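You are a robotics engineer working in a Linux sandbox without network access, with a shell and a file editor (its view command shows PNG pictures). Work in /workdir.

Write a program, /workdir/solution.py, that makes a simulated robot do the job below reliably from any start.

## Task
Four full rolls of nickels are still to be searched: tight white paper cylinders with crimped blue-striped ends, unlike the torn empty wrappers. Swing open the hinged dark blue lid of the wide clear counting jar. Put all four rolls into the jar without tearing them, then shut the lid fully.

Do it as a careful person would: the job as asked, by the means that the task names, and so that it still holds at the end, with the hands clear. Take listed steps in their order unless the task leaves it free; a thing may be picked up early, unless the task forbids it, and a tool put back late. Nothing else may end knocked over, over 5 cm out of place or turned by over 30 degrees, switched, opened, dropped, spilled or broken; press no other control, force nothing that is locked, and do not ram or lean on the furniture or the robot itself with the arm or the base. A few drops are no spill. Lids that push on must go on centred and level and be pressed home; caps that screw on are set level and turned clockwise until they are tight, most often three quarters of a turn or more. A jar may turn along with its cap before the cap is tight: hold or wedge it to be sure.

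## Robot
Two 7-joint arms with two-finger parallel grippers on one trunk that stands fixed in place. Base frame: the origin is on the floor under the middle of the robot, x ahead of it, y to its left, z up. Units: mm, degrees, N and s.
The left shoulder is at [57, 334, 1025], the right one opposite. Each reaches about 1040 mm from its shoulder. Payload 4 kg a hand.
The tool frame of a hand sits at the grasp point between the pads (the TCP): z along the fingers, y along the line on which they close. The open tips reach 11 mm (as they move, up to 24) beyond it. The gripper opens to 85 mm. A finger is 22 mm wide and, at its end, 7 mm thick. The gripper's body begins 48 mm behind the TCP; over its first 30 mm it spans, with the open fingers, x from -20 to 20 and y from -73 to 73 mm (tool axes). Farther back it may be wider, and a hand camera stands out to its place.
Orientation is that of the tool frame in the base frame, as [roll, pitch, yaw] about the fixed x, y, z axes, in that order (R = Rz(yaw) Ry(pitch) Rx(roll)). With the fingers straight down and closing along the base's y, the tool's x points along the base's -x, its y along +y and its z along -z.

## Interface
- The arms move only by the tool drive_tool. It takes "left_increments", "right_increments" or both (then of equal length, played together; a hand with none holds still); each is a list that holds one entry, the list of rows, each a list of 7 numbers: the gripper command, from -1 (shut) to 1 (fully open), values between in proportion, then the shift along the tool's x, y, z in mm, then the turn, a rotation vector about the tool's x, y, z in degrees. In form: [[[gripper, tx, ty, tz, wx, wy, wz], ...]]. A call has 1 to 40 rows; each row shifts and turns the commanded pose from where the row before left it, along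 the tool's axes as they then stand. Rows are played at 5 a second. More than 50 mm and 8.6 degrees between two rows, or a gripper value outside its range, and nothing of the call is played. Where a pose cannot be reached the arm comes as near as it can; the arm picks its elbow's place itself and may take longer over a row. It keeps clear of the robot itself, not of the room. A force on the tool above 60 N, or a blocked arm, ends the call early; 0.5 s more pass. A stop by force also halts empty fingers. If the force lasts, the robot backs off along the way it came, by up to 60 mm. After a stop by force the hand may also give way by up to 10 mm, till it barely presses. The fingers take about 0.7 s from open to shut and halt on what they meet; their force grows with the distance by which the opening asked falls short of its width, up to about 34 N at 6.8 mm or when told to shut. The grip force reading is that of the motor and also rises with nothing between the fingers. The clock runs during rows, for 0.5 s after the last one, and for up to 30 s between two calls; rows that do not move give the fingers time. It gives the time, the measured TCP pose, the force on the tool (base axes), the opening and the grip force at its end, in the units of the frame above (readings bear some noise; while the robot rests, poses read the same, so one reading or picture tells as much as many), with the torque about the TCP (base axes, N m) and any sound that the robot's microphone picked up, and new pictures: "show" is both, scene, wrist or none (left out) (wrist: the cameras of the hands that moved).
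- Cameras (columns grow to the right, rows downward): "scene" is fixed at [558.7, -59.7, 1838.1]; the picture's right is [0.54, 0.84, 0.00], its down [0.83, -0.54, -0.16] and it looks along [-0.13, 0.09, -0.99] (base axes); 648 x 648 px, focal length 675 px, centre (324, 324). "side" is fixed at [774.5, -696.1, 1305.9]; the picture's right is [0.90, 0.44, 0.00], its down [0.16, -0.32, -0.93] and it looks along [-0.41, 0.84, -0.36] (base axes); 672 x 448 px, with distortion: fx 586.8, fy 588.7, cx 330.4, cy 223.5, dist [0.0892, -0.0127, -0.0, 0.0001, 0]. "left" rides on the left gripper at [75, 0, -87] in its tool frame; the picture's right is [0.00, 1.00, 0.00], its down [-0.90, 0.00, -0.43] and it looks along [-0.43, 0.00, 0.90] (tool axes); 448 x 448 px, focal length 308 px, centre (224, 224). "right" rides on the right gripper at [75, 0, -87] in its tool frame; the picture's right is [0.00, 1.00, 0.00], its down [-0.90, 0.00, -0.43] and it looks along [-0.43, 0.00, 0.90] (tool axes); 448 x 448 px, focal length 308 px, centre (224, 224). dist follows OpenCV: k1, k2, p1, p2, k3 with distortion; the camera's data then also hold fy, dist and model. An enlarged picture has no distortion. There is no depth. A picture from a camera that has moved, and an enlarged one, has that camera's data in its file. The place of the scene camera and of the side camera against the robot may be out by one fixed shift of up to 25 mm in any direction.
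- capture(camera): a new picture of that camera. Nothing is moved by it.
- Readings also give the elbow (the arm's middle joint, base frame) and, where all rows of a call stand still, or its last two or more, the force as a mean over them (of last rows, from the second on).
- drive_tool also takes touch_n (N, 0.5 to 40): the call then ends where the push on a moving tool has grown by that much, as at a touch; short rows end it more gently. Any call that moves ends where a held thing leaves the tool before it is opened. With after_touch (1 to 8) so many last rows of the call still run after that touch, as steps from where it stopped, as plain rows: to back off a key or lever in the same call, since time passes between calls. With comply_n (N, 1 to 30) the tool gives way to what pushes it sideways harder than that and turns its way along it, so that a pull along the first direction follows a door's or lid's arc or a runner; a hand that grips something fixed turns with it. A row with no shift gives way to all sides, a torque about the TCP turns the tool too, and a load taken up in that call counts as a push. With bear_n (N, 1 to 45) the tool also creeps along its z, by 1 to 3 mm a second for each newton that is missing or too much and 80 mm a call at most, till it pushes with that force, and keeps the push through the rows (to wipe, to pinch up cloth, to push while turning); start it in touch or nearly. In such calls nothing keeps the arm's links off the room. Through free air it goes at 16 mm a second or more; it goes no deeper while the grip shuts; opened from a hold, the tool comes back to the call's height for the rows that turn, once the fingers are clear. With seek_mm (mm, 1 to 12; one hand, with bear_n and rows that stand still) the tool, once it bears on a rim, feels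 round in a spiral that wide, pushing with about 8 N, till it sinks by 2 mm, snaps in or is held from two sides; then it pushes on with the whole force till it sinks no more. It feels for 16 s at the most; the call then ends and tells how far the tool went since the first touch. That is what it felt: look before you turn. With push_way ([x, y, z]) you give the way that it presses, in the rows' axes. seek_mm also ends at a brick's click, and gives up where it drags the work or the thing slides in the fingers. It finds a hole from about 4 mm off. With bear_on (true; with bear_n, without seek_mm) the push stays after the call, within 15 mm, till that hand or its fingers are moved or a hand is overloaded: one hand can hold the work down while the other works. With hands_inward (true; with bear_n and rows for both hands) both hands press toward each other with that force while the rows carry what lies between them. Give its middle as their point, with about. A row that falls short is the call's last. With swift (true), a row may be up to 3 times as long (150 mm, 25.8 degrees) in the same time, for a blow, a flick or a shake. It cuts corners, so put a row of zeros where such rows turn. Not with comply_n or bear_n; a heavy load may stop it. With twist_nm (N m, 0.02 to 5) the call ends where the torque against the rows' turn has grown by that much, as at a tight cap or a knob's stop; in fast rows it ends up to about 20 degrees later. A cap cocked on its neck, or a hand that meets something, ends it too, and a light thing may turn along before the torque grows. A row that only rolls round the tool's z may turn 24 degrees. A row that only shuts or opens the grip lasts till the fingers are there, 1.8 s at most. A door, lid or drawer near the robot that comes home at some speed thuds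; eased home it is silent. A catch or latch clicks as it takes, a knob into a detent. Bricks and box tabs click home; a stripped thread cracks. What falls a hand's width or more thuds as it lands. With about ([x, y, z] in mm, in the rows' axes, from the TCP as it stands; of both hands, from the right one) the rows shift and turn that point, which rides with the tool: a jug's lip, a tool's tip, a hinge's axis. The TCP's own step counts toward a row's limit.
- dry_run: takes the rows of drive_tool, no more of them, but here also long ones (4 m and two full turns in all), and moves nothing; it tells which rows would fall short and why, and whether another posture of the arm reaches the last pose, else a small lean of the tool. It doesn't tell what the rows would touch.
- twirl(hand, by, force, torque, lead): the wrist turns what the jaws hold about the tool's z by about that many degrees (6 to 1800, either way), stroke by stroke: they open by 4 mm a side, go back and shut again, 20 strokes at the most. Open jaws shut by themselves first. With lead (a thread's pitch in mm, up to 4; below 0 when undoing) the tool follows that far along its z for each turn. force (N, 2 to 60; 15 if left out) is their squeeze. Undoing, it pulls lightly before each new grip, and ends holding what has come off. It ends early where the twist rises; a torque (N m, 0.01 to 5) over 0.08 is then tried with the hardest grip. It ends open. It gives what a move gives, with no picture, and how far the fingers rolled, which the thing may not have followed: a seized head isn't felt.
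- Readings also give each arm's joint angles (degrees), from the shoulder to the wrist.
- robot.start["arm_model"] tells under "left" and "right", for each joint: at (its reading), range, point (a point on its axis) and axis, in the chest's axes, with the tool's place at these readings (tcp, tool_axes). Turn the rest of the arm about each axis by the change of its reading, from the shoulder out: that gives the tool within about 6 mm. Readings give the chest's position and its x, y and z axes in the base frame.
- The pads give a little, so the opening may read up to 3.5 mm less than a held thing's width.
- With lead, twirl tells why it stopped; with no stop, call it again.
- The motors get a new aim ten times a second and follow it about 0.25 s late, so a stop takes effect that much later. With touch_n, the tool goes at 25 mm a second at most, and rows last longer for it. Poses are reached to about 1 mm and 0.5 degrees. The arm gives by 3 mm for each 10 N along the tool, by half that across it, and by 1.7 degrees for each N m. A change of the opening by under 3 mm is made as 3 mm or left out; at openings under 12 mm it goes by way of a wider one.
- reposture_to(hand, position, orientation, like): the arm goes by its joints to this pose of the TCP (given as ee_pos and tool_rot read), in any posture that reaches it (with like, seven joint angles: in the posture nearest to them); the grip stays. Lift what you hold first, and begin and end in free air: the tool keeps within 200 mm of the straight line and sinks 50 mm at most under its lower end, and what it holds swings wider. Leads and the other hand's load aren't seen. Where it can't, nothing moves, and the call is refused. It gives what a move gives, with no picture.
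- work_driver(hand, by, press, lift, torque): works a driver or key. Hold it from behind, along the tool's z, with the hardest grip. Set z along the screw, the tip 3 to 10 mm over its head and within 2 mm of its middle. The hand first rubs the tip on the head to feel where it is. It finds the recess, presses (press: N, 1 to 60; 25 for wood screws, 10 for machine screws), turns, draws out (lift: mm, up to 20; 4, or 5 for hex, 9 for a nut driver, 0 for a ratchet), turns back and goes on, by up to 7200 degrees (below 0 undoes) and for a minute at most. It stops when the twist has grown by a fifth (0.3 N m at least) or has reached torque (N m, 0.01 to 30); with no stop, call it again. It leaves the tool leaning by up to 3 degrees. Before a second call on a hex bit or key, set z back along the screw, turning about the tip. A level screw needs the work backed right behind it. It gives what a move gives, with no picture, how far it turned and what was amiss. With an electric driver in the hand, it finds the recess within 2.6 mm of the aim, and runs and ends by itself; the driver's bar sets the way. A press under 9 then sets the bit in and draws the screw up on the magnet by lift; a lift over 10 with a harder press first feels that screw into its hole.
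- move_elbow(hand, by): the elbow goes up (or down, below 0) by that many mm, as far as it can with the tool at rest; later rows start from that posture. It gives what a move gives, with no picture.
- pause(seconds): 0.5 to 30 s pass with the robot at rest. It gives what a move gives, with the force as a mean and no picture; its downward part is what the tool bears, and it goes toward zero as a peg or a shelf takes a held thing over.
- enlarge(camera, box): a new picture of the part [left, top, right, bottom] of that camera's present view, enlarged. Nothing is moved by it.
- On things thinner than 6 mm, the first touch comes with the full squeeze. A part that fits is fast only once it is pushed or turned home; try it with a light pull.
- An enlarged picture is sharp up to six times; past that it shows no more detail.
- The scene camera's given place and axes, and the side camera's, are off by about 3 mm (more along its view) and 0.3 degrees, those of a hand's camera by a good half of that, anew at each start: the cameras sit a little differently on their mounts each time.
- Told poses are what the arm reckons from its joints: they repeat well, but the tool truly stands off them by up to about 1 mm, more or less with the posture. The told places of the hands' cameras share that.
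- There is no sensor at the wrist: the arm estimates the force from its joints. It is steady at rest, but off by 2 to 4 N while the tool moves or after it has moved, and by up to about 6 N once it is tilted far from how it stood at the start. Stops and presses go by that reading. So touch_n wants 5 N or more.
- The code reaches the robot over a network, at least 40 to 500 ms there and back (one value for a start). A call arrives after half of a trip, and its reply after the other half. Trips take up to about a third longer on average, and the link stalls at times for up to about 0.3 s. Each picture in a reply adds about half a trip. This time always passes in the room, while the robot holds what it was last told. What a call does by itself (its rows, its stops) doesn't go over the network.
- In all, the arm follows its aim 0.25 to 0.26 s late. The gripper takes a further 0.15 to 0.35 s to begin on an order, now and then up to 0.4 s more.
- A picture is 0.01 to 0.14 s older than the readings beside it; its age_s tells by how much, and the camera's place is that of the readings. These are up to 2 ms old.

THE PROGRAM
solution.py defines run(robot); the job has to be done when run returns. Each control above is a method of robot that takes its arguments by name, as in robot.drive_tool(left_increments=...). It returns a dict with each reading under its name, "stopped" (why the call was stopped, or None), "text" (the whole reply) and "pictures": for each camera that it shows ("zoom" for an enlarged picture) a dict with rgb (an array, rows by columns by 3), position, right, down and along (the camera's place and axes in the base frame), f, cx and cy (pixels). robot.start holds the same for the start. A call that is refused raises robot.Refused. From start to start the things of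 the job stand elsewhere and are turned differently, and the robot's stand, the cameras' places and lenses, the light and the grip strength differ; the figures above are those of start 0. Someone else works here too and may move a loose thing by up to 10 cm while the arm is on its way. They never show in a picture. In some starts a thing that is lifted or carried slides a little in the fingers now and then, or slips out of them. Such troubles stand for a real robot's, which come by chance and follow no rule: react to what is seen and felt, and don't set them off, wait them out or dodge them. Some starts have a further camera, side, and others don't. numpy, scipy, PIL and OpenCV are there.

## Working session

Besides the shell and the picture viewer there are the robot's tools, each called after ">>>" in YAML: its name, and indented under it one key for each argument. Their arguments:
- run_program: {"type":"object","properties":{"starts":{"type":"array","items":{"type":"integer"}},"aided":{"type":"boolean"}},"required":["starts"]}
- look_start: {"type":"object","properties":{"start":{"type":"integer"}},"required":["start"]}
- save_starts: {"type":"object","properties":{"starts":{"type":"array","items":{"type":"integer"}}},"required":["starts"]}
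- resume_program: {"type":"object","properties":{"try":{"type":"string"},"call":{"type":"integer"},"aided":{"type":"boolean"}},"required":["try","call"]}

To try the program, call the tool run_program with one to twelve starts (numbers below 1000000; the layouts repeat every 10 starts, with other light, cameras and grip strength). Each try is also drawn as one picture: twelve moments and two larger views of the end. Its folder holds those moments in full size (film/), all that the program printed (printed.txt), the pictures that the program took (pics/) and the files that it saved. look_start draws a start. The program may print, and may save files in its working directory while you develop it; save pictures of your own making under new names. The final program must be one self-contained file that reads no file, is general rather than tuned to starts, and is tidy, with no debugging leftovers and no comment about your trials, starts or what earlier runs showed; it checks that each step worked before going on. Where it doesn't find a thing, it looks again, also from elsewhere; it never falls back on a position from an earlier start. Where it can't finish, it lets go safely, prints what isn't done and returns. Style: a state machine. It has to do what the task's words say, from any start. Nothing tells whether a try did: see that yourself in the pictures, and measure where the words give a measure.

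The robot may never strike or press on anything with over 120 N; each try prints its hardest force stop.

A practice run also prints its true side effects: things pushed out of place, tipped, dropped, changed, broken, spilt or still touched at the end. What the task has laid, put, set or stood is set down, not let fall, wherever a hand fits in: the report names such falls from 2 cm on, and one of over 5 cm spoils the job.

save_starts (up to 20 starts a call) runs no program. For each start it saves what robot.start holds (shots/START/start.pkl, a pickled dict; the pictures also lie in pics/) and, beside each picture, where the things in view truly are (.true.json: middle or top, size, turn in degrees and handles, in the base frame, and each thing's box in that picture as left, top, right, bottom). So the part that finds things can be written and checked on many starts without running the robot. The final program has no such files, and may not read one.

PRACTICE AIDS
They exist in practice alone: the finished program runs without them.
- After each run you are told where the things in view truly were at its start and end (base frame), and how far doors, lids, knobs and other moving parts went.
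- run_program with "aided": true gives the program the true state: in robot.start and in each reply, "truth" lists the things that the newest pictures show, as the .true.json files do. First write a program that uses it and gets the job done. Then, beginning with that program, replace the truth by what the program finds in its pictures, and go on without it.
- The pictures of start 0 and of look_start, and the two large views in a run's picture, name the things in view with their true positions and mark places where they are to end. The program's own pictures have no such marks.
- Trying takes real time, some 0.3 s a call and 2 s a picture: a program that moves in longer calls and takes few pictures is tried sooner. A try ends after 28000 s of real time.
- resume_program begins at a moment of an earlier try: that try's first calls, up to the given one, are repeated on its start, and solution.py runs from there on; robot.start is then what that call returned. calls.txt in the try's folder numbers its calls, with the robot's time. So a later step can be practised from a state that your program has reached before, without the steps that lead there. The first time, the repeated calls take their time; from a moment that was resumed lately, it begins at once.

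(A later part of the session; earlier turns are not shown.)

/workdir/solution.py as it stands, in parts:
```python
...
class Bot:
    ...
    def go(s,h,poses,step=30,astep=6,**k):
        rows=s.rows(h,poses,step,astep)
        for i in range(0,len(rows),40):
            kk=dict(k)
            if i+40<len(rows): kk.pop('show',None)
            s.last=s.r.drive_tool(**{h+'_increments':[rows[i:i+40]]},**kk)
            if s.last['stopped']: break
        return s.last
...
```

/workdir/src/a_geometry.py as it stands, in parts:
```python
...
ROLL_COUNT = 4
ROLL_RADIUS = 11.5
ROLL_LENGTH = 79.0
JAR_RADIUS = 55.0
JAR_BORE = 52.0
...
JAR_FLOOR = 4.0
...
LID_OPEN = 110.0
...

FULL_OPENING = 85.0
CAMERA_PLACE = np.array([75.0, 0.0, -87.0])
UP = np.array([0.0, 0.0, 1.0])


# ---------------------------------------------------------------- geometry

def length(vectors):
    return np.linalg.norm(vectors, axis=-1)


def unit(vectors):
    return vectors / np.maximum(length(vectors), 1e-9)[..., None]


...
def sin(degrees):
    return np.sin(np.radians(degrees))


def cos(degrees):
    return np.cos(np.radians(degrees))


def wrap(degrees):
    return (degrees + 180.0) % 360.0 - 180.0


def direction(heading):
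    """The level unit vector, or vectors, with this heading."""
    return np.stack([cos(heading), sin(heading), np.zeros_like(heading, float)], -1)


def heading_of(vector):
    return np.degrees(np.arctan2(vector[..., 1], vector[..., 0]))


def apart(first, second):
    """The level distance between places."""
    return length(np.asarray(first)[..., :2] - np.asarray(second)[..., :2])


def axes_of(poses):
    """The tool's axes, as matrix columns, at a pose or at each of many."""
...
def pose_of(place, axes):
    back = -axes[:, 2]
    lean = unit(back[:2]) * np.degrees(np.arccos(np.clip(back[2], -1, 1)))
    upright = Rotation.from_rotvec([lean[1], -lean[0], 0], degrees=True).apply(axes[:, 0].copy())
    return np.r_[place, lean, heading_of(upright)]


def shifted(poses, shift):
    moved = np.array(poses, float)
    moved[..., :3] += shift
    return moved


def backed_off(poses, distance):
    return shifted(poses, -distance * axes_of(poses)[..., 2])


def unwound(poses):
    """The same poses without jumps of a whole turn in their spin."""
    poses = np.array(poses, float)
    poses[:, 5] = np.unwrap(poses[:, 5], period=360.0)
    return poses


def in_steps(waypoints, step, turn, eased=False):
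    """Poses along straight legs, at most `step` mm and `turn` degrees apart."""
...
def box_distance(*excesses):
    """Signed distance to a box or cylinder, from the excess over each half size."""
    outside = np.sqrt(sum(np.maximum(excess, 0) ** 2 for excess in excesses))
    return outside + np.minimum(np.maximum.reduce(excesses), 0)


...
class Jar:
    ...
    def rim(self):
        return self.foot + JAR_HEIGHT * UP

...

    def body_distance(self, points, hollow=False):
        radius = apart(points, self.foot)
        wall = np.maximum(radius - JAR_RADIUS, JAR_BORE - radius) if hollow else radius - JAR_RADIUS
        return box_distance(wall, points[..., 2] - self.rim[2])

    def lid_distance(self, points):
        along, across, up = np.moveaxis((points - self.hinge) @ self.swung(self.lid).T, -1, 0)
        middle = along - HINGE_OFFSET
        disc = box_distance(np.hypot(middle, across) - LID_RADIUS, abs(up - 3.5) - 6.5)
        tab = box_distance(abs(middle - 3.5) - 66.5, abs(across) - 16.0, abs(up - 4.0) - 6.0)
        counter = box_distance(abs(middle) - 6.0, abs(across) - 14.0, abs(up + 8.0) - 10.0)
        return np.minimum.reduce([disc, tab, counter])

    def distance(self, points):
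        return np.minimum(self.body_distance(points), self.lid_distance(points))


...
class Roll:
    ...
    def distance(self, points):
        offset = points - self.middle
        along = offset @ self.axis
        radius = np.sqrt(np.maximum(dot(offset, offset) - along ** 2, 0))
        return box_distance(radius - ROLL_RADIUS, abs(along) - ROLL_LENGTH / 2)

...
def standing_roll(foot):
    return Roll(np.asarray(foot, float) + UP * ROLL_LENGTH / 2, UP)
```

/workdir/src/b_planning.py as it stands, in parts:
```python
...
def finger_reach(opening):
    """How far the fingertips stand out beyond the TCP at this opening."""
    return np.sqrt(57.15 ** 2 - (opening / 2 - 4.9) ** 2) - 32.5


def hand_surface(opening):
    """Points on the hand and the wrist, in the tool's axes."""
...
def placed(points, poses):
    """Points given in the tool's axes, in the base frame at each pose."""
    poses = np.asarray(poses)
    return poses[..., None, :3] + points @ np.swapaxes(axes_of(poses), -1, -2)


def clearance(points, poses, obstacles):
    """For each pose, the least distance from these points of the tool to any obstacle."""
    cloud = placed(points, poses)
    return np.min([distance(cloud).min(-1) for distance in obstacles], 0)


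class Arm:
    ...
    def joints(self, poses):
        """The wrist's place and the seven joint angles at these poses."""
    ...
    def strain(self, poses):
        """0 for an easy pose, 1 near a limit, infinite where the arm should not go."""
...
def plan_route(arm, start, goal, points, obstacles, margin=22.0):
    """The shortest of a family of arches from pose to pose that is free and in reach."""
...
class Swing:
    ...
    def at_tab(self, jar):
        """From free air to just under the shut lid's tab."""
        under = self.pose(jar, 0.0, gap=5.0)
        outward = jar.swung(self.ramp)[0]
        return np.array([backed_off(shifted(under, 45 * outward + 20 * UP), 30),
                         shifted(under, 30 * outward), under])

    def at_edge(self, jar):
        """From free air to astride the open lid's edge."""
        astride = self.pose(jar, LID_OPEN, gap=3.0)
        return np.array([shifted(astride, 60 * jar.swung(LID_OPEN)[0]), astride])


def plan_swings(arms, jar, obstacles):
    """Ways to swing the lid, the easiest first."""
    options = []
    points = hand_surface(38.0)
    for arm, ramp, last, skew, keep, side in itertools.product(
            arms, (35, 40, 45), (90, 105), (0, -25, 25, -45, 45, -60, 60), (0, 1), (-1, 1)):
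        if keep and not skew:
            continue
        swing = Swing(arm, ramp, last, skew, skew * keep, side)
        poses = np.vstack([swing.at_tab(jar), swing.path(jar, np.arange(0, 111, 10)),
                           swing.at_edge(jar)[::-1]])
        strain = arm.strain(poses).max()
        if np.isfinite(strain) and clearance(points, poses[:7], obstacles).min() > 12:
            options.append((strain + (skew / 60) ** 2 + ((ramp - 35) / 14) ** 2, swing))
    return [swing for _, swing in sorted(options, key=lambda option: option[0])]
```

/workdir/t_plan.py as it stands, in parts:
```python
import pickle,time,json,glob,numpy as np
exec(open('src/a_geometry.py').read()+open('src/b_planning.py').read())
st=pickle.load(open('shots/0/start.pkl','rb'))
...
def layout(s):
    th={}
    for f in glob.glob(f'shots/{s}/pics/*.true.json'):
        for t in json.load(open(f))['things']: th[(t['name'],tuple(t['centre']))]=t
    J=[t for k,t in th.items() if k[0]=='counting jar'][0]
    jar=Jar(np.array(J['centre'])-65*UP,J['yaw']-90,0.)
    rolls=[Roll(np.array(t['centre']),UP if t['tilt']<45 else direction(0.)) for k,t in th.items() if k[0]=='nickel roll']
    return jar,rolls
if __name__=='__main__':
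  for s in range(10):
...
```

```bash
cd /workdir; python3 - <<'E'
s=open('src/b_planning.py').read()
s=s.replace('''    for arm, ramp, last, skew, keep, side in itertools.product(
            arms, (35, 40, 45), (90, 105), (0, -25, 25, -45, 45, -60, 60), (0, 1), (-1, 1)):''','''    for arm, ramp, last, skew, keep, side in itertools.product(
            arms, (35, 40, 45, 55), (90, 105), (0, -25, 25, -45, 45, -60, 60, -75, 75), (0, 1), (-1, 1)):''')
s=s.rstrip()+'''


# ---------------------------------------------------------------- moving the rolls

def grip_on(lean, depth):
    """A held roll, in the tool's axes: the fingertips meet its axis `depth` from its upper end."""
    axis = np.array([sin(lean), 0.0, -cos(lean)])
    return Roll(UP * finger_reach(2 * ROLL_RADIUS) - (ROLL_LENGTH / 2 - depth) * axis, axis)


END_GRIPS = [grip_on(lean, END_DEPTH) for lean in (15, -15)]
SIDE_GRIPS = [grip_on(lean, depth) for lean in (-45, -55, -32) for depth in (45, 24)]


def upright_poses(held, middle):
    """Poses, all the way round, that hold this roll upright with its middle at this place."""
    axes = Rotation.align_vectors(UP, held.axis)[0].as_matrix()
    pose = pose_of(-axes @ held.middle, axes)
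    spins = np.arange(0.0, 360.0, 15.0)
    turns = Rotation.from_rotvec(np.outer(spins, UP), degrees=True)
    return np.c_[middle + turns.apply(pose[:3]), turns.apply(np.r_[pose[3:5], 0])[:, :2],
                 pose[5] + spins]


def grasp_poses(held, roll):
    """Poses at which the fingers would get this hold on a roll."""
    if roll.stands:
        return upright_poses(held, roll.middle)
    poses = []
    for sense in (1, -1):
        axes = Rotation.align_vectors([sense * roll.axis, UP], [held.axis, -UP],
                                      weights=[np.inf, 1])[0].as_matrix()
        poses.append(pose_of(roll.middle + UP - axes @ held.middle, axes))
    return np.array(poses)


def crowding(gap, wanted, least):
    """A cost that grows as a gap falls short of what is wanted; infinite below the least."""
    return np.where(gap < least, np.inf, (np.maximum(wanted - gap, 0) / (wanted - least)) ** 2)


def free_slots(jar, inside):
    """In each quarter of the jar, the best place for one more upright roll, and its cost."""
    grid = np.array([(x, y, 0.0) for x in range(-27, 28) for y in range(-27, 28)])
    grid = grid[length(grid) < 27]
    for quarter in (45.0, 135.0, 225.0, 315.0):
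        miss = length(grid - SLOT_OFFSET * direction(jar.heading + quarter))
        places = jar.foot + grid + UP * (JAR_FLOOR + ROLL_LENGTH / 2)
        cost = np.where(miss < 17, (miss / 7) ** 2, np.inf)
        for roll in inside:
            if roll.stands:
                cost = cost + 3 * crowding(roll.distance(places) - ROLL_RADIUS, 8.0, 1.0)
        if np.isfinite(cost.min()):
            yield places[cost.argmin()], cost.min()


def plan_deposit(arm, held, jar, inside, shunned=()):
    """The cost and pose at which to let an upright roll go, as deep in the jar as the hand fits."""
    points = hand_surface(RELEASE_OPENING)
    best = (np.inf, None)
    for place, slot_cost in free_slots(jar, inside):
        slot_cost += 4 * sum(apart(place, other) < ROLL_RADIUS for other in shunned)
        poses = upright_poses(held, place)
        fingertips = placed(UP[None] * finger_reach(2 * ROLL_RADIUS), poses[0])[0]
        for depth in (45, 43, 41, 37, 30):
            rise = max(jar.rim[2] - depth - fingertips[2], 0.0)
            path = shifted(np.repeat(poses[:, None], 4, 1), np.outer(rise + np.array([0, 25, 60, 130]), UP))
            cost = (slot_cost + 0.12 * rise + 0.3 * max(rise - 19, 0) + arm.strain(path).max(1)
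                    + 2 * crowding(clearance(points, path[:, 0], [jar.wall_distance]), 6.0, 1.5)
                    + 2 * crowding(clearance(points, path, [jar.lid_distance]).min(1), 10.0, 2.0))
            for roll in inside:
                cost = cost + crowding(clearance(points, path[:, 0], [roll.distance]), 2.0, 0.0)
            if cost.min() < best[0]:
                best = (cost.min(), path[cost.argmin(), 0])
    return best


def approach_costs(arm, poses, opening, obstacles, table):
    """The cost of coming in to each of these poses along the fingers."""
    points = hand_surface(opening)
    path = np.stack([backed_off(poses, distance) for distance in (0, 30, 60, HOVER)], 1)
    height = placed(points[points[:, 2] < -20], poses)[..., 2].min(-1) - table
    return (arm.strain(path).max(1) + crowding(height, 35.0, 10.0)
            + 3 * crowding(clearance(points, path, obstacles).min(1), 18.0, 1.0))


def plan_standing(arm, held, spots, obstacles, table):
    """The cost and pose at which to stand a roll, held by its side, on one of these spots."""
    best = (np.inf, None)
    for spot in spots:
        poses = upright_poses(held, standing_roll(spot).middle)
        cost = (approach_costs(arm, poses, GRASP_OPENINGS[0], obstacles, table)
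                + arm.strain(shifted(poses, 60 * UP)) + apart(poses, arm.pose) / 1500)
        if cost.min() < best[0]:
            best = (cost.min(), poses[cost.argmin()])
    return best


@dataclass
class Grasp:
    arm: Arm
    held: Roll
    pose: np.ndarray
    opening: float
    cost: float


def plan_grasp(arm, held, roll, obstacles, table):
    """The easiest way for this arm to get this hold on a roll."""
    poses = grasp_poses(held, roll)
    turning = abs(wrap(poses[:, 5] - arm.pose[5])) / 600
    options = []
    for rank, opening in enumerate(GRASP_OPENINGS):
        cost = approach_costs(arm, poses, opening, obstacles, table) + turning + 0.5 * rank
        options.append(Grasp(arm, held, poses[cost.argmin()], opening, cost.min()))
    return min(options, key=lambda grasp: grasp.cost)


def plan_looks(arm, target, distance):
    """Poses from which the hand's camera sees a place from above, the easiest first."""
    options = []
    for spin, lean, bearing in itertools.product(range(0, 360, 30), (0, 12, 24), range(0, 360, 60)):
        if lean or not bearing:
            options.append(np.r_[0, 0, 0, lean * direction(bearing)[:2], spin])
    poses = np.array(options)
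    axes = axes_of(poses)
    sight = axes @ CAMERA_SIGHT
    poses[:, :3] = target - distance * sight - axes @ CAMERA_PLACE
    cost = (arm.strain(poses) + (length(sight[:, :2]) / sin(20)) ** 2
            + abs(wrap(poses[:, 5] - arm.pose[5])) / 200 + length(poses[:, :3] - arm.pose[:3]) / 600)
    return [(cost[index], poses[index]) for index in np.argsort(cost) if np.isfinite(cost[index])]

'''
open('src/b_planning.py','w').write(s+'\n')
g=open('src/a_geometry.py').read()
g=g.replace('''FULL_OPENING = 85.0
CAMERA_PLACE = np.array([75.0, 0.0, -87.0])
''','''FULL_OPENING = 85.0
GRASP_OPENINGS = (50.0, 35.0)
HOLD_OPENING = 15.0
RELEASE_OPENING = 28.0
END_DEPTH = 14.5
SLOT_OFFSET = 23.0
HOVER = 95.0

# A hand's camera in the tool's axes, and a line of sight that passes well clear of the fingers.
CAMERA_PLACE = np.array([75.0, 0.0, -87.0])
CAMERA_SIGHT = np.array([-0.14, 0.0, 0.99])
''')
g=g.replace('''    def body_distance(self, points, hollow=False):
        radius = apart(points, self.foot)
        wall = np.maximum(radius - JAR_RADIUS, JAR_BORE - radius) if hollow else radius - JAR_RADIUS
        return box_distance(wall, points[..., 2] - self.rim[2])
''','''    def wall_distance(self, points):
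        radius = apart(points, self.foot)
        return box_distance(np.maximum(radius - JAR_RADIUS, JAR_BORE - radius),
                            points[..., 2] - self.rim[2])
''')
g=g.replace('''        return np.minimum(self.body_distance(points), self.lid_distance(points))
''','''        body = box_distance(apart(points, self.foot) - JAR_RADIUS, points[..., 2] - self.rim[2])
        return np.minimum(body, self.lid_distance(points))
''')
open('src/a_geometry.py','w').write(g)
E
cat > t_plan2.py <<'E'
exec(open('t_plan.py').read().split("if __name__")[0])
for a in arms: a.pose=a.rest.copy()
for s in range(10):
    jar,rolls=layout(s); jar.lid=110.; inside=[]; print('==',s,jar.foot,jar.heading)
    rolls.sort(key=lambda r:not r.stands); spots=[r.middle*[1,1,0]+760*UP for r in rolls if r.stands]
    for i,roll in enumerate(rolls):
        t=time.time()
        obs=[jar.distance]+[r.distance for r in rolls[i+1:]]
        if not roll.stands:
            o=[]
            for a in arms:
                for h in SIDE_GRIPS:
                    g=plan_grasp(a,h,roll,obs,760.); c,p=plan_standing(a,h,spots,obs,760.)
                    o.append((g.cost+c,g,c,p))
            c,g,c2,p=min(o,key=lambda x:x[0]); print('  relay',g.arm.name,SIDE_GRIPS.index(g.held),g.pose.round(),round(g.cost,2),g.opening,p.round(),round(c2,2))
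            roll=Roll(placed(g.held.middle[None],p)[0],UP)
        o=[]
        for a in arms:
            for h in END_GRIPS:
                g=plan_grasp(a,h,roll,obs,760.); c,p=plan_deposit(a,h,jar,inside)
                o.append((g.cost+c,g,c,p))
        c,g,c2,p=min(o,key=lambda x:x[0])
        m=placed(g.held.middle[None],p)[0]
        print('  ',g.arm.name,END_GRIPS.index(g.held),g.pose.round(),round(g.cost,2),g.opening,'->',p.round(),round(c2,2),'fall',round(m[2]-803.5,1),'slot',round(apart(m,jar.foot),1),round(wrap(heading_of(m-jar.foot)-jar.heading)),'wall',clearance(hand_surface(28),p,[jar.wall_distance]).round(1),'lid',clearance(hand_surface(28),p,[jar.lid_distance]).round(1),round(time.time()-t,1))
        inside.append(standing_roll(np.r_[m[:2],764]))
E
python3 t_plan2.py
```

```text
[  60.066  329.988 1024.9  ] 420.8289928418925 314.4393485625067 309.50021001609224 -1.0 0.0 [-32.   1.   0.  86.   0.  93.  32.]
[  59.934 -330.012 1024.9  ] 420.7782076137409 314.470656350317 309.50021001609224 1.0 0.0 [-32.   1.   0.  86.  -0.  93.  32.]
247
6.106226635438361e-16 [ 41.9   5.5   0.  111.5  18.5  50.5  33.3] [35.2, 5.7, -7.0, 111.3, 19.4, 50.7, 32.5]
4.718447854656915e-16 [19.  39.6  0.  56.4 -3.9 93.3 66.5] [16.2, 39.9, -5.9, 56.1, -0.5, 93.3, 64.3]
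1.6653345369377348e-16 [ 67.    4.7   0.  133.1  52.7  43.4  68.4] [43.7, 5.9, -24.7, 132.4, 54.9, 45.6, 66.2]
== 0 [ 448. -128.  760.] -185.0
   right 0 [574.  80. 848. -15.   0. 360.] 0.0 50.0 -> [ 437. -114.  870.   11.  -11.  495.] 2.63 fall 18.5 slot 23.4 -45 wall 4.0 lid 12.0 0.4
   left 0 [575. 197. 848. -13.  -7. 390.] 0.05 50.0 -> [ 434. -139.  870.   11.   11.  225.] 2.63 fall 18.5 slot 23.4 45 wall 4.0 lid 11.8 0.3
  relay right 3 [681.  81. 795. -35.  -0.  -0.] 0.09 50.0 [563.  90. 829. -48.  28. 510.] 0.42
   right 1 [583.  75. 848.   7. -13. 300.] 0.11 50.0 -> [ 459. -142.  870.  -11.   11.  495.] 2.63 fall 18.5 slot 23.4 135 wall 4.0 lid 10.8 0.4
  relay right 0 [703. 191. 792. -45.  -0.  -0.] 0.01 50.0 [584.  63. 811.  12. -43. 285.] 0.42
   left 1 [585.  83. 848.  13.   7. 390.] 0.05 50.0 -> [ 461. -116.  872.  -13.   -7.  210.] 3.16 fall 20.5 slot 23.4 -135 wall 4.4 lid 14.3 0.3
== 1 [ 444. -138.  760.] -252.0
   left 0 [524. -20. 848. -15.   0. 360.] 0.0 50.0 -> [ 451. -123.  870.   -7.  -13.  420.] 2.4 fall 18.5 slot 22.4 -45 wall 4.7 lid 11.6 0.4
   right 0 [524. 100. 848. -15.   0. 360.] 0.0 50.0 -> [ 459. -145.  870.  -13.    7.  330.] 2.43 fall 18.5 slot 22.4 -135 wall 4.7 lid 9.1 0.3
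  relay left 0 [648. -19. 792. -45.  -0.  -0.] 0.24 50.0 [526. 117. 811. -12.  43. 465.] 0.29
   right 0 [524. 100. 848. -15.   0. 360.] 0.0 50.0 -> [ 429. -131.  870.   13.   -7.  510.] 2.57 fall 18.5 slot 22.4 45 wall 4.7 lid 13.3 0.5
  relay right 1 [632.  91. 792. -45.  -0.  -0.] 0.09 50.0 [515. -11. 832. -39.  23. 510.] 0.35
   left 0 [524. -20. 848. -15.   0. 360.] 0.0 50.0 -> [ 437. -153.  870.    7.   13.  240.] 2.8 fall 18.5 slot 22.4 135 wall 4.7 lid 6.7 0.3
== 2 [ 456. -255.  760.] -11.0
   right 0 [524.  30. 848. -15.   0. 360.] 0.0 50.0 -> [ 466. -269.  870.   -7.   13.  300.] 2.52 fall 18.5 slot 23.0 -45 wall 4.3 lid 11.8 0.4
   right 1 [533. 145. 848.   7. -13. 300.] 0.1 50.0 -> [ 442. -265.  870.   13.    7.  390.] 2.52 fall 18.5 slot 23.0 -135 wall 4.3 lid 10.5 0.3
  relay right 1 [627.  31. 792. -45.  -0.  -0.] 0.19 50.0 [530.  13. 832.  -0. -45. 270.] 0.37
   right 0 [524.  30. 848. -15.   0. 360.] 0.0 50.0 -> [ 470. -245.  870.  -13.   -7.  390.] 3.01 fall 18.5 slot 23.0 45 wall 4.3 lid 13.6 0.4
  relay right 3 [636. 141. 795. -35.  -0.  -0.] 0.01 50.0 [535.  11. 829.  14. -53. 285.] 0.37
   right 0 [524.  30. 848. -15.   0. 360.] 0.0 50.0 -> [ 446. -241.  870.    7.  -13.  480.] 3.15 fall 18.5 slot 23.0 135 wall 4.3 lid 5.8 0.3
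== 3 [408. -87. 760.] -84.0
   right 1 [478.  36. 848.  -4.  14. 465.] 0.27 50.0 -> [394. -77. 870.  11. -11. 315.] 2.78 fall 18.5 slot 22.8 -134 wall 3.6 lid 12.1 0.4
   right 0 [474. 150. 848. -15.   0. 360.] 0.0 50.0 -> [422. -97. 870. -11.  11. 315.] 2.78 fall 18.5 slot 22.8 46 wall 3.6 lid 10.6 0.3
  relay left 0 [622.  31. 792.  45.   0. 180.] inf 50.0 [480. 167. 811.   0.  45. 450.] 0.24
   left 0 [476. 146. 848. -11. -11. 405.] 0.08 50.0 -> [ 398. -101.  870.   11.   11.  225.] 2.85 fall 18.5 slot 22.8 -44 wall 3.6 lid 11.4 0.5
  relay right 1 [582. 141. 792. -45.  -0.  -0.] 0.01 50.0 [468.  42. 832. -32.  32. 495.] 0.37
   left 1 [485.  27. 848.  13.  -7. 330.] 0.3 50.0 -> [419. -74. 870.  -7. -13. 240.] 2.97 fall 18.5 slot 22.8 136 wall 3.4 lid 13.5 0.3
== 4 [ 455. -235.  760.] -123.0
   left 0 [524. -20. 848. -15.   0. 360.] 0.0 50.0 -> [ 458. -251.  870.   -4.   14.  285.] 2.35 fall 18.5 slot 22.6 46 wall 4.9 lid 11.4 0.3
   right 0 [524. 100. 848. -15.   0. 360.] 0.0 50.0 -> [ 452. -219.  870.    4.  -14.  465.] 2.65 fall 18.5 slot 22.6 -134 wall 4.9 lid 6.9 0.3
  relay left 0 [648. -19. 792. -45.  -0.  -0.] 0.24 50.0 [526. 117. 811. -12.  43. 465.] 0.29
   right 0 [524. 100. 848. -15.   0. 360.] 0.0 50.0 -> [ 471. -232.  870.  -14.   -4.  375.] 2.99 fall 18.5 slot 22.6 136 wall 4.9 lid 8.6 0.4
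  relay right 1 [632.  91. 792. -45.  -0.  -0.] 0.09 50.0 [515. -11. 832. -39.  23. 510.] 0.35
   right 1 [536. -22. 848.  14.  -4. 345.] 0.02 50.0 -> [ 439. -240.  872.   15.   -0.  360.] 3.59 fall 20.5 slot 22.6 -44 wall 4.1 lid 6.8 0.3
== 5 [487. -32. 760.] 75.0
   left 0 [575.  27. 848. -13.  -7. 390.] 0.05 50.0 -> [502. -24. 870. -13.  -7. 390.] 2.32 fall 18.5 slot 22.8 -46 wall 5.0 lid 12.4 0.3
   right 0 [574. 150. 848. -15.   0. 360.] 0.0 50.0 -> [479. -17. 870.   7. -13. 480.] 2.32 fall 18.5 slot 22.8 44 wall 5.0 lid 13.0 0.3
  relay right 3 [681.  31. 795. -35.  -0.  -0.] 0.28 50.0 [561. 155. 829. -53.  14. 525.] 0.46
   right 0 [574. 150. 848. -15.   0. 360.] 0.0 50.0 -> [496. -47. 870.  -7.  13. 300.] 2.49 fall 18.5 slot 23.3 -134 wall 4.9 lid 8.0 0.4
  relay right 3 [686. 141. 795. -35.  -0.  -0.] 0.0 50.0 [561. 155. 829. -53.  14. 525.] 0.46
   left 1 [586. 150. 848.  15.  -0. 360.] 0.02 50.0 -> [472. -41. 870.  13.   7. 390.] 2.54 fall 18.5 slot 23.3 136 wall 4.9 lid 7.5 0.3
== 6 [ 520. -187.  760.] 40.0
   right 0 [524. -20. 848. -15.   0. 360.] 0.01 50.0 -> [ 522. -170.  870.   -0.  -15.  450.] 2.57 fall 18.5 slot 23.1 45 wall 4.1 lid 11.5 0.3
   right 1 [534.  96. 848.  11. -11. 315.] 0.08 50.0 -> [ 503. -185.  870.   15.   -0.  360.] 2.57 fall 18.5 slot 23.1 135 wall 4.1 lid 11.0 0.3
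  relay left 0 [648. -19. 792. -45.  -0.  -0.] 0.24 50.0 [526. 117. 811. -12.  43. 465.] 0.29
   right 0 [524. 100. 848. -15.   0. 360.] 0.0 50.0 -> [ 537. -189.  870.  -15.    0.  360.] 2.79 fall 18.5 slot 23.1 -45 wall 4.1 lid 12.3 0.4
  relay right 1 [632.  91. 792. -45.  -0.  -0.] 0.09 50.0 [515. -11. 832. -39.  23. 510.] 0.35
   right 1 [536. -22. 848.  14.  -4. 345.] 0.02 50.0 -> [ 520. -204.  872.    4.   14.  435.] 3.16 fall 20.5 slot 23.1 -135 wall 4.4 lid 14.6 0.3
== 7 [507. -67. 760.] 28.0
   left 0 [575.  27. 848. -13.  -7. 390.] 0.05 50.0 -> [523. -72. 870. -14.   4. 345.] 2.42 fall 18.5 slot 23.1 -46 wall 4.6 lid 13.4 0.3
   right 0 [574. 150. 848. -15.   0. 360.] 0.0 50.0 -> [512. -51. 870.  -4. -14. 435.] 2.42 fall 18.5 slot 23.1 44 wall 4.6 lid 12.4 0.3
  relay right 0 [698.  31. 792. -45.  -0.  -0.] 0.28 50.0 [568.  42. 811. -32.  32. 495.] 0.39
   right 1 [577.  35. 848.  -7.  13. 480.] 0.2 50.0 -> [491. -62. 870.  14.  -4. 345.] 2.44 fall 18.5 slot 23.1 134 wall 4.6 lid 9.3 0.4
  relay right 3 [686. 141. 795. -35.  -0.  -0.] 0.0 50.0 [566.  44. 829. -39.  39. 495.] 0.4
   left 0 [575.  27. 848. -13.  -7. 390.] 0.05 50.0 -> [502. -83. 870.   4.  14. 255.] 2.82 fall 18.5 slot 23.1 -136 wall 4.6 lid 6.7 0.3
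== 8 [ 536. -218.  760.] 83.0
   right 0 [524.  30. 848. -15.   0. 360.] 0.0 50.0 -> [ 526. -204.  870.   11.  -11.  495.] 2.83 fall 18.5 slot 22.8 45 wall 3.6 lid 11.0 0.4
   right 1 [533. 145. 848.   7. -13. 300.] 0.1 50.0 -> [ 522. -228.  870.   11.   11.  405.] 2.78 fall 18.5 slot 22.8 135 wall 3.6 lid 12.6 0.3
  relay right 1 [627.  31. 792. -45.  -0.  -0.] 0.19 50.0 [539.  15. 832.  23. -39. 300.] 0.37
   right 0 [524.  30. 848. -15.   0. 360.] 0.0 50.0 -> [ 550. -208.  870.  -11.  -11.  405.] 2.9 fall 18.5 slot 22.8 -45 wall 3.6 lid 9.5 0.5
  relay right 3 [636. 141. 795. -35.  -0.  -0.] 0.01 50.0 [540.  13. 829.  27. -48. 300.] 0.37
   right 1 [535.  27. 848.  13.  -7. 330.] 0.05 50.0 -> [ 547. -231.  870.   -7.   13.  480.] 2.97 fall 18.5 slot 22.8 -135 wall 3.4 lid 13.2 0.3
== 9 [488. -19. 760.] -236.0
   left 0 [528.  86. 848.  -4.  14. 285.] 0.13 50.0 -> [490.  -2. 870.  -4. -14. 435.] 2.62 fall 18.5 slot 23.3 -44 wall 4.0 lid 12.2 0.4
   right 0 [524. 200. 848. -15.   0. 360.] 0.0 50.0 -> [505. -21. 870. -14.   4. 345.] 2.73 fall 18.5 slot 23.3 -134 wall 4.0 lid 8.1 0.3
  relay right 3 [631.  81. 795. -35.  -0.  -0.] 0.67 50.0 [540. 183. 829.  27. -48. 300.] 0.48
   right 0 [524. 200. 848. -15.   0. 360.] 0.0 50.0 -> [471. -17. 870.  14.  -4. 525.] 2.79 fall 18.5 slot 23.3 46 wall 4.0 lid 13.2 0.4
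  relay right 0 [653. 191. 792. -45.  -0.  -0.] 0.01 50.0 [518.  92. 811. -32.  32. 495.] 0.41
   left 1 [536.  82. 848.  14.   4. 375.] 0.03 50.0 -> [484. -36. 872.   0.  15. 450.] 3.16 fall 20.5 slot 23.3 136 wall 4.4 lid 14.8 0.3
```

```bash
cd /workdir; python3 - <<'E'
s=open('src/b_planning.py').read()
s=s.replace('''SIDE_GRIPS = [grip_on(lean, depth) for lean in (-45, -55, -32) for depth in (45, 24)]''','''SIDE_GRIPS = [grip_on(lean, depth) for lean, depth in
              ((-45, 45), (-55, 38), (-32, 45), (-45, 24), (-58, 22), (65, 36), (78, 26))]''')
open('src/b_planning.py','w').write(s)
E
sed -i 's/o.append((g.cost+c,g,c,p))$/o.append((g.cost+c+(0.1*SIDE_GRIPS.index(h) if h in SIDE_GRIPS else 0),g,c,p))/' t_plan2.py; python3 t_plan2.py | grep -E 'relay|=='
cat > src/d_hand.py <<'E'
# ---------------------------------------------------------------- driving a hand

class Setback(Exception):
    """A step did not work; the message says what was seen or felt."""


class Hand(Arm):
    """An arm with its gripper: what it reads and how it is moved."""

    def __init__(self, robot, name):
        super().__init__(name, robot.start)
        self.robot = robot
        self.opening = FULL_OPENING
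        self.held = None
        self.read(robot.start)

    def read(self, reply):
        axes = Rotation.from_euler("xyz", reply[f"{self.name}_tool_rot"], degrees=True).as_matrix()
        self.pose = pose_of(np.array(reply[f"{self.name}_ee_pos"]), axes)
        self.width = reply[f"{self.name}_grip_width"]
        self.force = np.array(reply[f"{self.name}_ft_force"])
        self.stopped = reply.get("stopped")

    @property
    def holds(self):
        return self.opening == HOLD_OPENING and abs(self.width - 2 * ROLL_RADIUS) < 4.5

    @property
    def surface(self):
        points = hand_surface(max(self.opening, self.width))
        return points if self.held is None else np.vstack([points, self.held.surface()])

    def carried(self):
        """The held roll in the base frame."""
        axes = axes_of(self.pose)
        return Roll(self.pose[:3] + axes @ self.held.middle, axes @ self.held.axis)

    def misses(self, pose, slack=4.0):
        turn = Rotation.from_matrix(axes_of(self.pose).T @ axes_of(pose)).magnitude()
        return length(self.pose[:3] - pose[:3]) > slack or np.degrees(turn) > slack

    def follow(self, poses, openings=None, **options):
        """Drive through these poses, one to a row. Tells whether it ran to the end."""
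        openings = np.broadcast_to(self.opening if openings is None else openings, len(poses))
        poses = np.vstack([self.pose, poses])
        axes = axes_of(poses)
        inverse = np.swapaxes(axes[:-1], 1, 2)
        rows = np.c_[np.clip(2 * openings / FULL_OPENING - 1, -1, 1),
                     (inverse @ np.diff(poses[:, :3], axis=0)[..., None])[..., 0],
                     Rotation.from_matrix(inverse @ axes[1:]).as_rotvec(degrees=True)]
        for first in range(0, len(rows), 40):
            self.opening = float(openings[:first + 40][-1])
            increments = {f"{self.name}_increments": [rows[first:first + 40].tolist()]}
            self.read(self.robot.drive_tool(**increments, **options))
            if self.stopped:
                return False
        return True

    def move(self, *waypoints, step=20.0, turn=5.0, opening=None, **options):
        poses = in_steps(unwound([self.pose, *waypoints]), step, turn, eased=True)
        return self.follow(np.vstack([poses[1:], poses[-1]]), opening, **options)

    def settle(self, pose):
        """Take out what is left between the hand and this nearby pose."""
        if self.misses(pose, 0.7):
            self.move(pose)
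        if self.misses(pose):
            raise Setback(f"the {self.name} hand did not get where it was sent")

    def grip(self, opening):
        self.follow([self.pose] * 2, opening)

    def reposture(self, pose):
        """Go to a pose by the joints, ending with the elbow up."""
        try:
            self.read(self.robot.reposture_to(
                hand=self.name, position=pose[:3].tolist(), like=self.joints(pose)[1].tolist(),
                orientation=Rotation.from_matrix(axes_of(pose)).as_euler("xyz", degrees=True).tolist()))
        except self.robot.Refused:
            return False
        return not self.misses(pose)


E
cat > src/c_view.py <<'E'
# ---------------------------------------------------------------- pictures

class View:
    """A picture with its camera."""

    def __init__(self, picture):
        self.rgb = np.asarray(picture["rgb"], np.float32)
        self.place = np.array(picture["position"], float)
        self.axes = np.array([picture["right"], picture["down"], picture["along"]], float)
        self.focal = picture["f"]
        self.centre = np.array([picture["cx"], picture["cy"]], float)
        self.size = np.array(self.rgb.shape[1::-1])

    def pixels(self, points):
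        seen = (points - self.place) @ self.axes.T
        return self.centre + self.focal * seen[..., :2] / np.maximum(seen[..., 2:], 1.0)

    def scale(self, point):
        """Pixels to the millimetre at a place."""
        return self.focal / max((point - self.place) @ self.axes[2], 1.0)

    def on_level(self, pixels, height):
        rays = (np.asarray(pixels) - self.centre) / self.focal @ self.axes[:2] + self.axes[2]
        return self.place + rays * (height - self.place[2]) / np.minimum(rays[..., 2:], -1e-3)


E
```

```text
== 0 [ 448. -128.  760.] -185.0
  relay right 0 [698.  81. 792. -45.  -0.  -0.] 0.15 50.0 [584.  63. 811.  12. -43. 285.] 0.42
  relay right 0 [703. 191. 792. -45.  -0.  -0.] 0.01 50.0 [584.  63. 811.  12. -43. 285.] 0.42
== 1 [ 444. -138.  760.] -252.0
  relay left 0 [648. -19. 792. -45.  -0.  -0.] 0.24 50.0 [526. 117. 811. -12.  43. 465.] 0.29
  relay right 0 [653.  91. 792. -45.  -0.  -0.] 0.1 50.0 [515. -11. 811. -39.  23. 510.] 0.35
== 2 [ 456. -255.  760.] -11.0
  relay right 0 [648.  31. 792. -45.  -0.  -0.] 0.2 50.0 [530.  13. 811.  -0. -45. 270.] 0.37
  relay right 0 [653. 141. 792. -45.  -0.  -0.] 0.03 50.0 [530.  13. 811.  -0. -45. 270.] 0.37
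== 3 [408. -87. 760.] -84.0
  relay right 6 [591.  31. 799. -12.  -0. 180.] 1.37 50.0 [492. 129. 818.  39. -68. 480.] 0.91
  relay right 0 [603. 141. 792. -45.  -0.  -0.] 0.02 50.0 [468.  42. 811. -32.  32. 495.] 0.37
== 4 [ 455. -235.  760.] -123.0
  relay left 0 [648. -19. 792. -45.  -0.  -0.] 0.24 50.0 [526. 117. 811. -12.  43. 465.] 0.29
  relay right 0 [653.  91. 792. -45.  -0.  -0.] 0.1 50.0 [515. -11. 811. -39.  23. 510.] 0.35
== 5 [487. -32. 760.] 75.0
  relay right 1 [695.  31. 795. -35.  -0.  -0.] 0.25 50.0 [561. 155. 815. -53.  14. 525.] 0.73
  relay right 0 [703. 141. 792. -45.  -0.  -0.] 0.03 50.0 [584. 133. 811.  12. -43. 285.] 0.46
== 6 [ 520. -187.  760.] 40.0
  relay left 0 [648. -19. 792. -45.  -0.  -0.] 0.24 50.0 [526. 117. 811. -12.  43. 465.] 0.29
  relay right 0 [653.  91. 792. -45.  -0.  -0.] 0.1 50.0 [515. -11. 811. -39.  23. 510.] 0.35
== 7 [507. -67. 760.] 28.0
  relay right 0 [698.  31. 792. -45.  -0.  -0.] 0.28 50.0 [568.  42. 811. -32.  32. 495.] 0.39
  relay right 0 [703. 141. 792. -45.  -0.  -0.] 0.03 50.0 [568.  42. 811. -32.  32. 495.] 0.39
== 8 [ 536. -218.  760.] 83.0
  relay right 0 [648.  31. 792. -45.  -0.  -0.] 0.2 50.0 [539.  15. 811.  23. -39. 300.] 0.37
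  relay right 0 [653. 141. 792. -45.  -0.  -0.] 0.03 50.0 [539.  15. 811.  23. -39. 300.] 0.37
== 9 [488. -19. 760.] -236.0
  relay right 1 [645.  81. 795. -35.  -0.  -0.] 0.13 50.0 [516.  94. 815. -39.  39. 495.] 0.73
  relay right 0 [653. 191. 792. -45.  -0.  -0.] 0.01 50.0 [518.  92. 811. -32.  32. 495.] 0.41
```

```bash
cd /workdir; cat > src/e_job.py <<'E'
# ---------------------------------------------------------------- the job

class Job:
    """The state machine. Each state is a method that returns the next one."""

    def __init__(self, robot):
        self.robot = robot
        self.hands = [Hand(robot, name) for name in ("right", "left")]
        self.hand = self.hands[0]
        self.jar = None
        self.table = None
        self.spots = []
        self.rolls = []
        self.inside = []
        self.count = 0
        self.shunned = []
        self.grasp = None
        self.roll = None
        self.setbacks = 0

    def run(self):
        state = self.clear_view
        for _ in range(200):
            print(state.__name__)
            try:
                state = state()
            except (Setback, self.robot.Refused) as setback:
                print("  setback:", setback)
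                self.setbacks += 1
                state = self.recover if self.setbacks < 6 else None
            if state is None:
                break

    # ------------------------------------------------------------ moving and looking

    def obstacles(self, but=None):
        return [self.jar.distance] + [roll.distance for roll in self.rolls if roll is not but]

    def route_to(self, hand, pose):
        floor = min(self.table + 50.0, placed(hand.surface, [hand.pose, pose])[..., 2].min() - 20.0)
        obstacles = self.obstacles() + [lambda points: points[..., 2] - floor]
        return plan_route(hand, hand.pose, pose, hand.surface, obstacles)

    def travel(self, hand, pose, opening=None):
        """Bring a hand to a pose in free air; the other hand makes room first."""
        if hand is not self.hand:
            self.park(self.hand)
            self.hand = hand
        route = self.route_to(hand, pose)
        if route is None:
            raise Setback(f"no free way for the {hand.name} hand")
        if not hand.move(*route[1:], step=40.0 if hand.held is None else 30.0, turn=7.0, opening=opening):
            raise Setback(f"the {hand.name} hand was stopped: {hand.stopped}")
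        hand.settle(pose)

    def park(self, hand):
        if hand.misses(hand.rest):
            self.hand = hand
            self.travel(hand, hand.rest)

    def capture(self, camera):
        return View(self.robot.capture(camera=camera)["pictures"][camera])

    def close_up(self, camera, view, place, radius):
        half = min(radius * view.scale(place), view.size.min() / 2)
        middle = np.clip(view.pixels(place), half, view.size - half)
        box = np.r_[middle - half, middle + half].round().astype(int).tolist()
        return View(self.robot.enlarge(camera=camera, box=box)["pictures"]["zoom"])

    def look_at(self, place, distance):
        """Bring the handiest camera over a place and take a picture."""
        options = [(cost + 1.5 * (hand is not self.hand), hand, pose)
                   for hand in self.hands for cost, pose in plan_looks(hand, place, distance)[:1]]
        _, hand, pose = min(options, key=lambda option: option[0])
        self.travel(hand, pose)
        return self.capture(hand.name)

    # ------------------------------------------------------------ states

    def clear_view(self):
        for hand in self.hands:
            hand.move(shifted(hand.pose, UP * max(hand.rest[2] - hand.pose[2], 0)))
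            if not hand.reposture(hand.rest):
                raise Setback(f"the {hand.name} arm did not reach its rest")
        return self.find_things

    def find_things(self):
        view = self.capture("scene")
        self.jar = spot_jar(view)
        self.table = self.jar.foot[2]
        self.rolls = spot_rolls(view, self.table)
        for roll in self.rolls:
            self.close_up("scene", view, roll.middle, 110.0)
        self.close_up("scene", view, self.jar.rim, 110.0)
        middle = np.mean([roll.middle for roll in self.rolls] + [self.jar.foot], 0)
        view = self.look_at(middle, 430.0)
        self.spots = [np.r_[roll.middle[:2], self.table] for roll in self.rolls if roll.stands]
        return self.inspect_jar

    def inspect_jar(self):
        view = self.look_at(self.jar.rim, 320.0)
        view = self.close_up(self.hand.name, view, self.jar.rim, 150.0)
        self.jar = fit_jar(view, self.jar)
        self.inside = rolls_inside(view, self.jar)
        self.count = len(self.inside)
        return self.decide

    def decide(self):
        if self.count >= ROLL_COUNT:
            return self.shut_lid if self.jar.lid > 3 else self.finish
        if self.jar.lid < 100:
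            return self.open_lid
        return self.choose_roll

    def open_lid(self):
        swing = plan_swings(self.hands, self.jar, self.obstacles()[1:] + [lambda p: p[..., 2] - self.table])[0]
        hand, entry = swing.arm, swing.at_tab(self.jar)
        print("  swing", hand.name, swing.ramp, swing.last, swing.skew, swing.last_skew, swing.side)
        self.travel(hand, entry[0], swing.opening(0))
        self.capture(hand.name)
        hand.move(*entry[1:], step=10.0)
        hand.settle(entry[-1])
        angles = np.r_[0.0:6.0:2.0, 6.0:107.0:3.0, 107.0]
        hand.follow(swing.path(self.jar, angles), [swing.opening(angle) for angle in angles])
        away, astride = swing.at_edge(self.jar)
        hand.move(astride, step=3.0, opening=50.0)
        hand.move(away)
        return self.inspect_jar

    def shut_lid(self):
        swing = plan_swings(self.hands, self.jar, self.obstacles()[1:] + [lambda p: p[..., 2] - self.table])[0]
        hand = swing.arm
        away, astride = swing.at_edge(self.jar)
        self.travel(hand, away, 50.0)
        self.capture(hand.name)
        hand.move(astride, step=10.0)
        hand.settle(astride)
        hand.grip(swing.opening(LID_OPEN))
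        angles = np.r_[108.0:8.0:-3.5, 8.0:-0.1:-1.0]
        hand.follow(swing.path(self.jar, angles), [swing.opening(angle) for angle in angles])
        entry = swing.at_tab(self.jar)
        hand.move(entry[2], step=1.5)
        hand.move(entry[1], entry[0])
        return self.inspect_jar

    def plan_taking(self, roll, hands):
        """The best grasp on a roll with which it can also be put where it has to go."""
        obstacles = self.obstacles(but=roll)
        spots = [spot for spot in self.spots
                 if min(distance(spot + 70 * UP) for distance in obstacles) > 45]
        options = []
        for hand in hands:
            for rank, held in enumerate((END_GRIPS if roll.stands else []) + SIDE_GRIPS):
                grasp = plan_grasp(hand, held, roll, obstacles, self.table)
                grasp.cost += 0.1 * rank + 0.7 * (hand is not self.hand)
                if options and grasp.cost > min(option.cost for option in options):
                    continue
                if held in END_GRIPS:
                    grasp.cost += plan_deposit(hand, held, self.jar, self.inside, self.shunned)[0]
                else:
                    grasp.cost += 12 + plan_standing(hand, held, spots, obstacles, self.table)[0]
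                options.append(grasp)
        return min(options, key=lambda grasp: grasp.cost)

    def choose_roll(self):
        rolls = [roll for roll in self.rolls if roll.stands] or self.rolls
        options = [(self.plan_taking(roll, self.hands), roll) for roll in rolls]
        self.grasp, self.roll = min(options, key=lambda option: option[0].cost)
        if np.isinf(self.grasp.cost):
            raise Setback("no roll can be reached")
        return self.take_roll

    def take_roll(self):
        hand, grasp = self.grasp.arm, self.grasp
        self.travel(hand, backed_off(grasp.pose, HOVER), grasp.opening)
        view = self.capture(hand.name)
        roll = fit_roll(self.close_up(hand.name, view, self.roll.middle, 80.0), self.roll)
        self.rolls.remove(self.roll)
        if roll is None:
            raise Setback("the roll is not where it was")
        if apart(roll.middle, self.roll.middle) > 15:
            self.rolls.append(roll)
            return self.choose_roll
        poses = grasp_poses(grasp.held, roll)
        pose = poses[np.argmin(abs(wrap(poses[:, 5] - grasp.pose[5])) + length(poses[:, 3:5] - grasp.pose[3:5]))]
        hand.move(backed_off(pose, 35.0))
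        if not hand.move(pose, step=5.0, touch_n=8.0):
            raise Setback("touched something on the way to the roll")
        hand.settle(pose)
        hand.grip(HOLD_OPENING)
        if not hand.holds:
            raise Setback("nothing between the fingers")
        hand.held = grasp.held
        self.capture(hand.name)
        hand.move(shifted(pose, 30.0 * UP), step=10.0)
        fit_held(self.capture(hand.name), hand)
        return self.put_in_jar if grasp.held in END_GRIPS else self.stand_up

    def stand_up(self):
        hand, obstacles = self.hand, self.obstacles()
        spots = [spot for spot in self.spots if min(distance(spot + 70 * UP) for distance in obstacles) > 45]
        _, pose = plan_standing(hand, hand.held, spots, obstacles, self.table)
        hand.move(shifted(hand.pose, 50.0 * UP))
        self.travel(hand, shifted(pose, 50.0 * UP))
        fit_held(self.capture(hand.name), hand)
        if not hand.holds:
            raise Setback("the roll slipped out")
        hand.move(shifted(pose, 10.0 * UP))
        hand.move(shifted(pose, -8.0 * UP), step=1.5, touch_n=6.0)
        print("  stood", hand.stopped, hand.force, (hand.pose - pose)[2].round(1))
        self.rolls.append(standing_roll(np.r_[hand.carried().middle[:2], self.table]))
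        hand.grip(GRASP_OPENINGS[0])
        hand.held = None
        hand.move(backed_off(hand.pose, HOVER))
        self.capture(hand.name)
        return self.choose_roll

    def put_in_jar(self):
        hand = self.hand
        _, pose = plan_deposit(hand, hand.held, self.jar, self.inside, self.shunned)
        self.travel(hand, shifted(pose, 130.0 * UP))
        if not hand.holds:
            raise Setback("the roll slipped out")
        view = self.capture(hand.name)
        fit_held(view, hand)
        jar = fit_rim(view, self.jar)
        if apart(jar.foot, self.jar.foot) > 6:
            self.jar = jar
            return self.put_in_jar
        pose = shifted(pose, jar.foot - self.jar.foot)
        hand.settle(shifted(pose, 130.0 * UP))
        hand.move(pose, step=5.0, touch_n=7.0)
        print("  lowered", hand.stopped, hand.force, (hand.pose - pose)[:3].round(1))
        fit_held(self.capture(hand.name), hand)
        hand.grip(RELEASE_OPENING)
        hand.held = None
        hand.move(shifted(hand.pose, 70.0 * UP), step=12.0)
        return self.inspect_jar

    def recover(self):
        hand = self.hand
        hand.grip(GRASP_OPENINGS[0])
        hand.held = None
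        hand.move(shifted(hand.pose, 70.0 * UP))
        self.park(hand)
        self.rolls = [roll for roll in spot_rolls(self.capture("scene"), self.table)
                      if apart(roll.middle, self.jar.foot) > JAR_RADIUS]
        return self.inspect_jar

    def finish(self):
        self.park(self.hand)
        print("All four rolls are in the jar and its lid is shut.")


def run(robot):
    Job(robot).run()
E
cat > src/z_truth.py <<'E'


import pickle
class Proxy:
    def __init__(s, r): s.r=r; s.start=r.start; s.Refused=r.Refused; s.n=0
    def __getattr__(s, k):
        f=getattr(s.r,k)
        def g(**a):
            r=f(**a); s.n+=1
            for p in r.get('pictures',{}).values(): p['truth']=r.get('truth'); p['call']=s.n
            if 'heard' in r['text']: print('   HEARD', s.n, r['text'][r['text'].find('heard'):][:60].split('\n')[0])
            if r.get('stopped'): print('   STOP', s.n, r['stopped'])
            return r
        return g
_V=View
class View(_V):
    def __init__(s,p):
        super().__init__(p); s.truth=p.get('truth') or []
        import inspect
        tag=[f.function for f in inspect.stack()[1:6] if f.function not in('capture','close_up','look_at')][0]
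        h=JOB.hand
        pickle.dump(dict(p,rgb=cv2.imencode('.png',np.asarray(p['rgb'])[...,::-1])[1],tag=tag,hand=h.name,pose=h.pose,width=h.width,held=None if h.held is None else (h.held.middle,h.held.axis)),open('view_%03d_%s.pkl'%(p['call'],tag),'wb'))
def tr(v,n): return [t for t in v.truth if t['name']==n]
def spot_jar(v,guess=None):
    J,L=tr(v,'counting jar'),tr(v,'counting jar lid')
    if not J: print('   no truth for jar'); return guess
    j=Jar(np.array(J[0]['centre'])-65*UP,J[0]['yaw']-90.,L[0]['now'] if L else guess.lid)
    print('   jar',j.foot,j.heading,j.lid,J[0]['tilt']); return j
fit_jar=fit_rim=spot_jar
def spot_rolls(v,table=None):
    out=[]
    for t in tr(v,'nickel roll'):
        c=np.array(t['centre'],float)
        if t['tilt']<30 or t['tilt']>150: a=UP
        else:
            E=[np.array(e['centre'])-c for e in tr(v,'crimped wrapper end') if abs(length(np.array(e['centre'])-c)-32.5)<3]
            a=unit(E[0]*[1,1,0]) if E else direction(t['yaw']+90.)
        out.append(Roll(c,a))
    return out
def fit_roll(v,r):
    R=spot_rolls(v)
    return min(R,key=lambda q:apart(q.middle,r.middle)) if R else None
def rolls_inside(v,jar):
    print('   inside',[(t['centre'],t['tilt']) for t in tr(v,'nickel roll') if apart(t['centre'],jar.foot)<55])
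    return [r for r in spot_rolls(v) if apart(r.middle,jar.foot)<55]
def fit_held(v,h):
    c=h.carried(); T=tr(v,'nickel roll')
    if T:
        t=min(T,key=lambda t:length(t['centre']-c.middle))
        print('   held off',((t['centre']-c.middle)@axes_of(h.pose)).round(1),'tilt',t['tilt'],round(np.degrees(np.arccos(c.axis[2]))),'w',h.width)
def run(robot):
    global JOB
    JOB=Job(Proxy(robot)); JOB.run()
E
cat src/a_geometry.py src/b_planning.py src/c_view.py src/d_hand.py src/e_job.py src/z_truth.py > solution.py; python3 -c "import solution"
```

```text
(no output)
```

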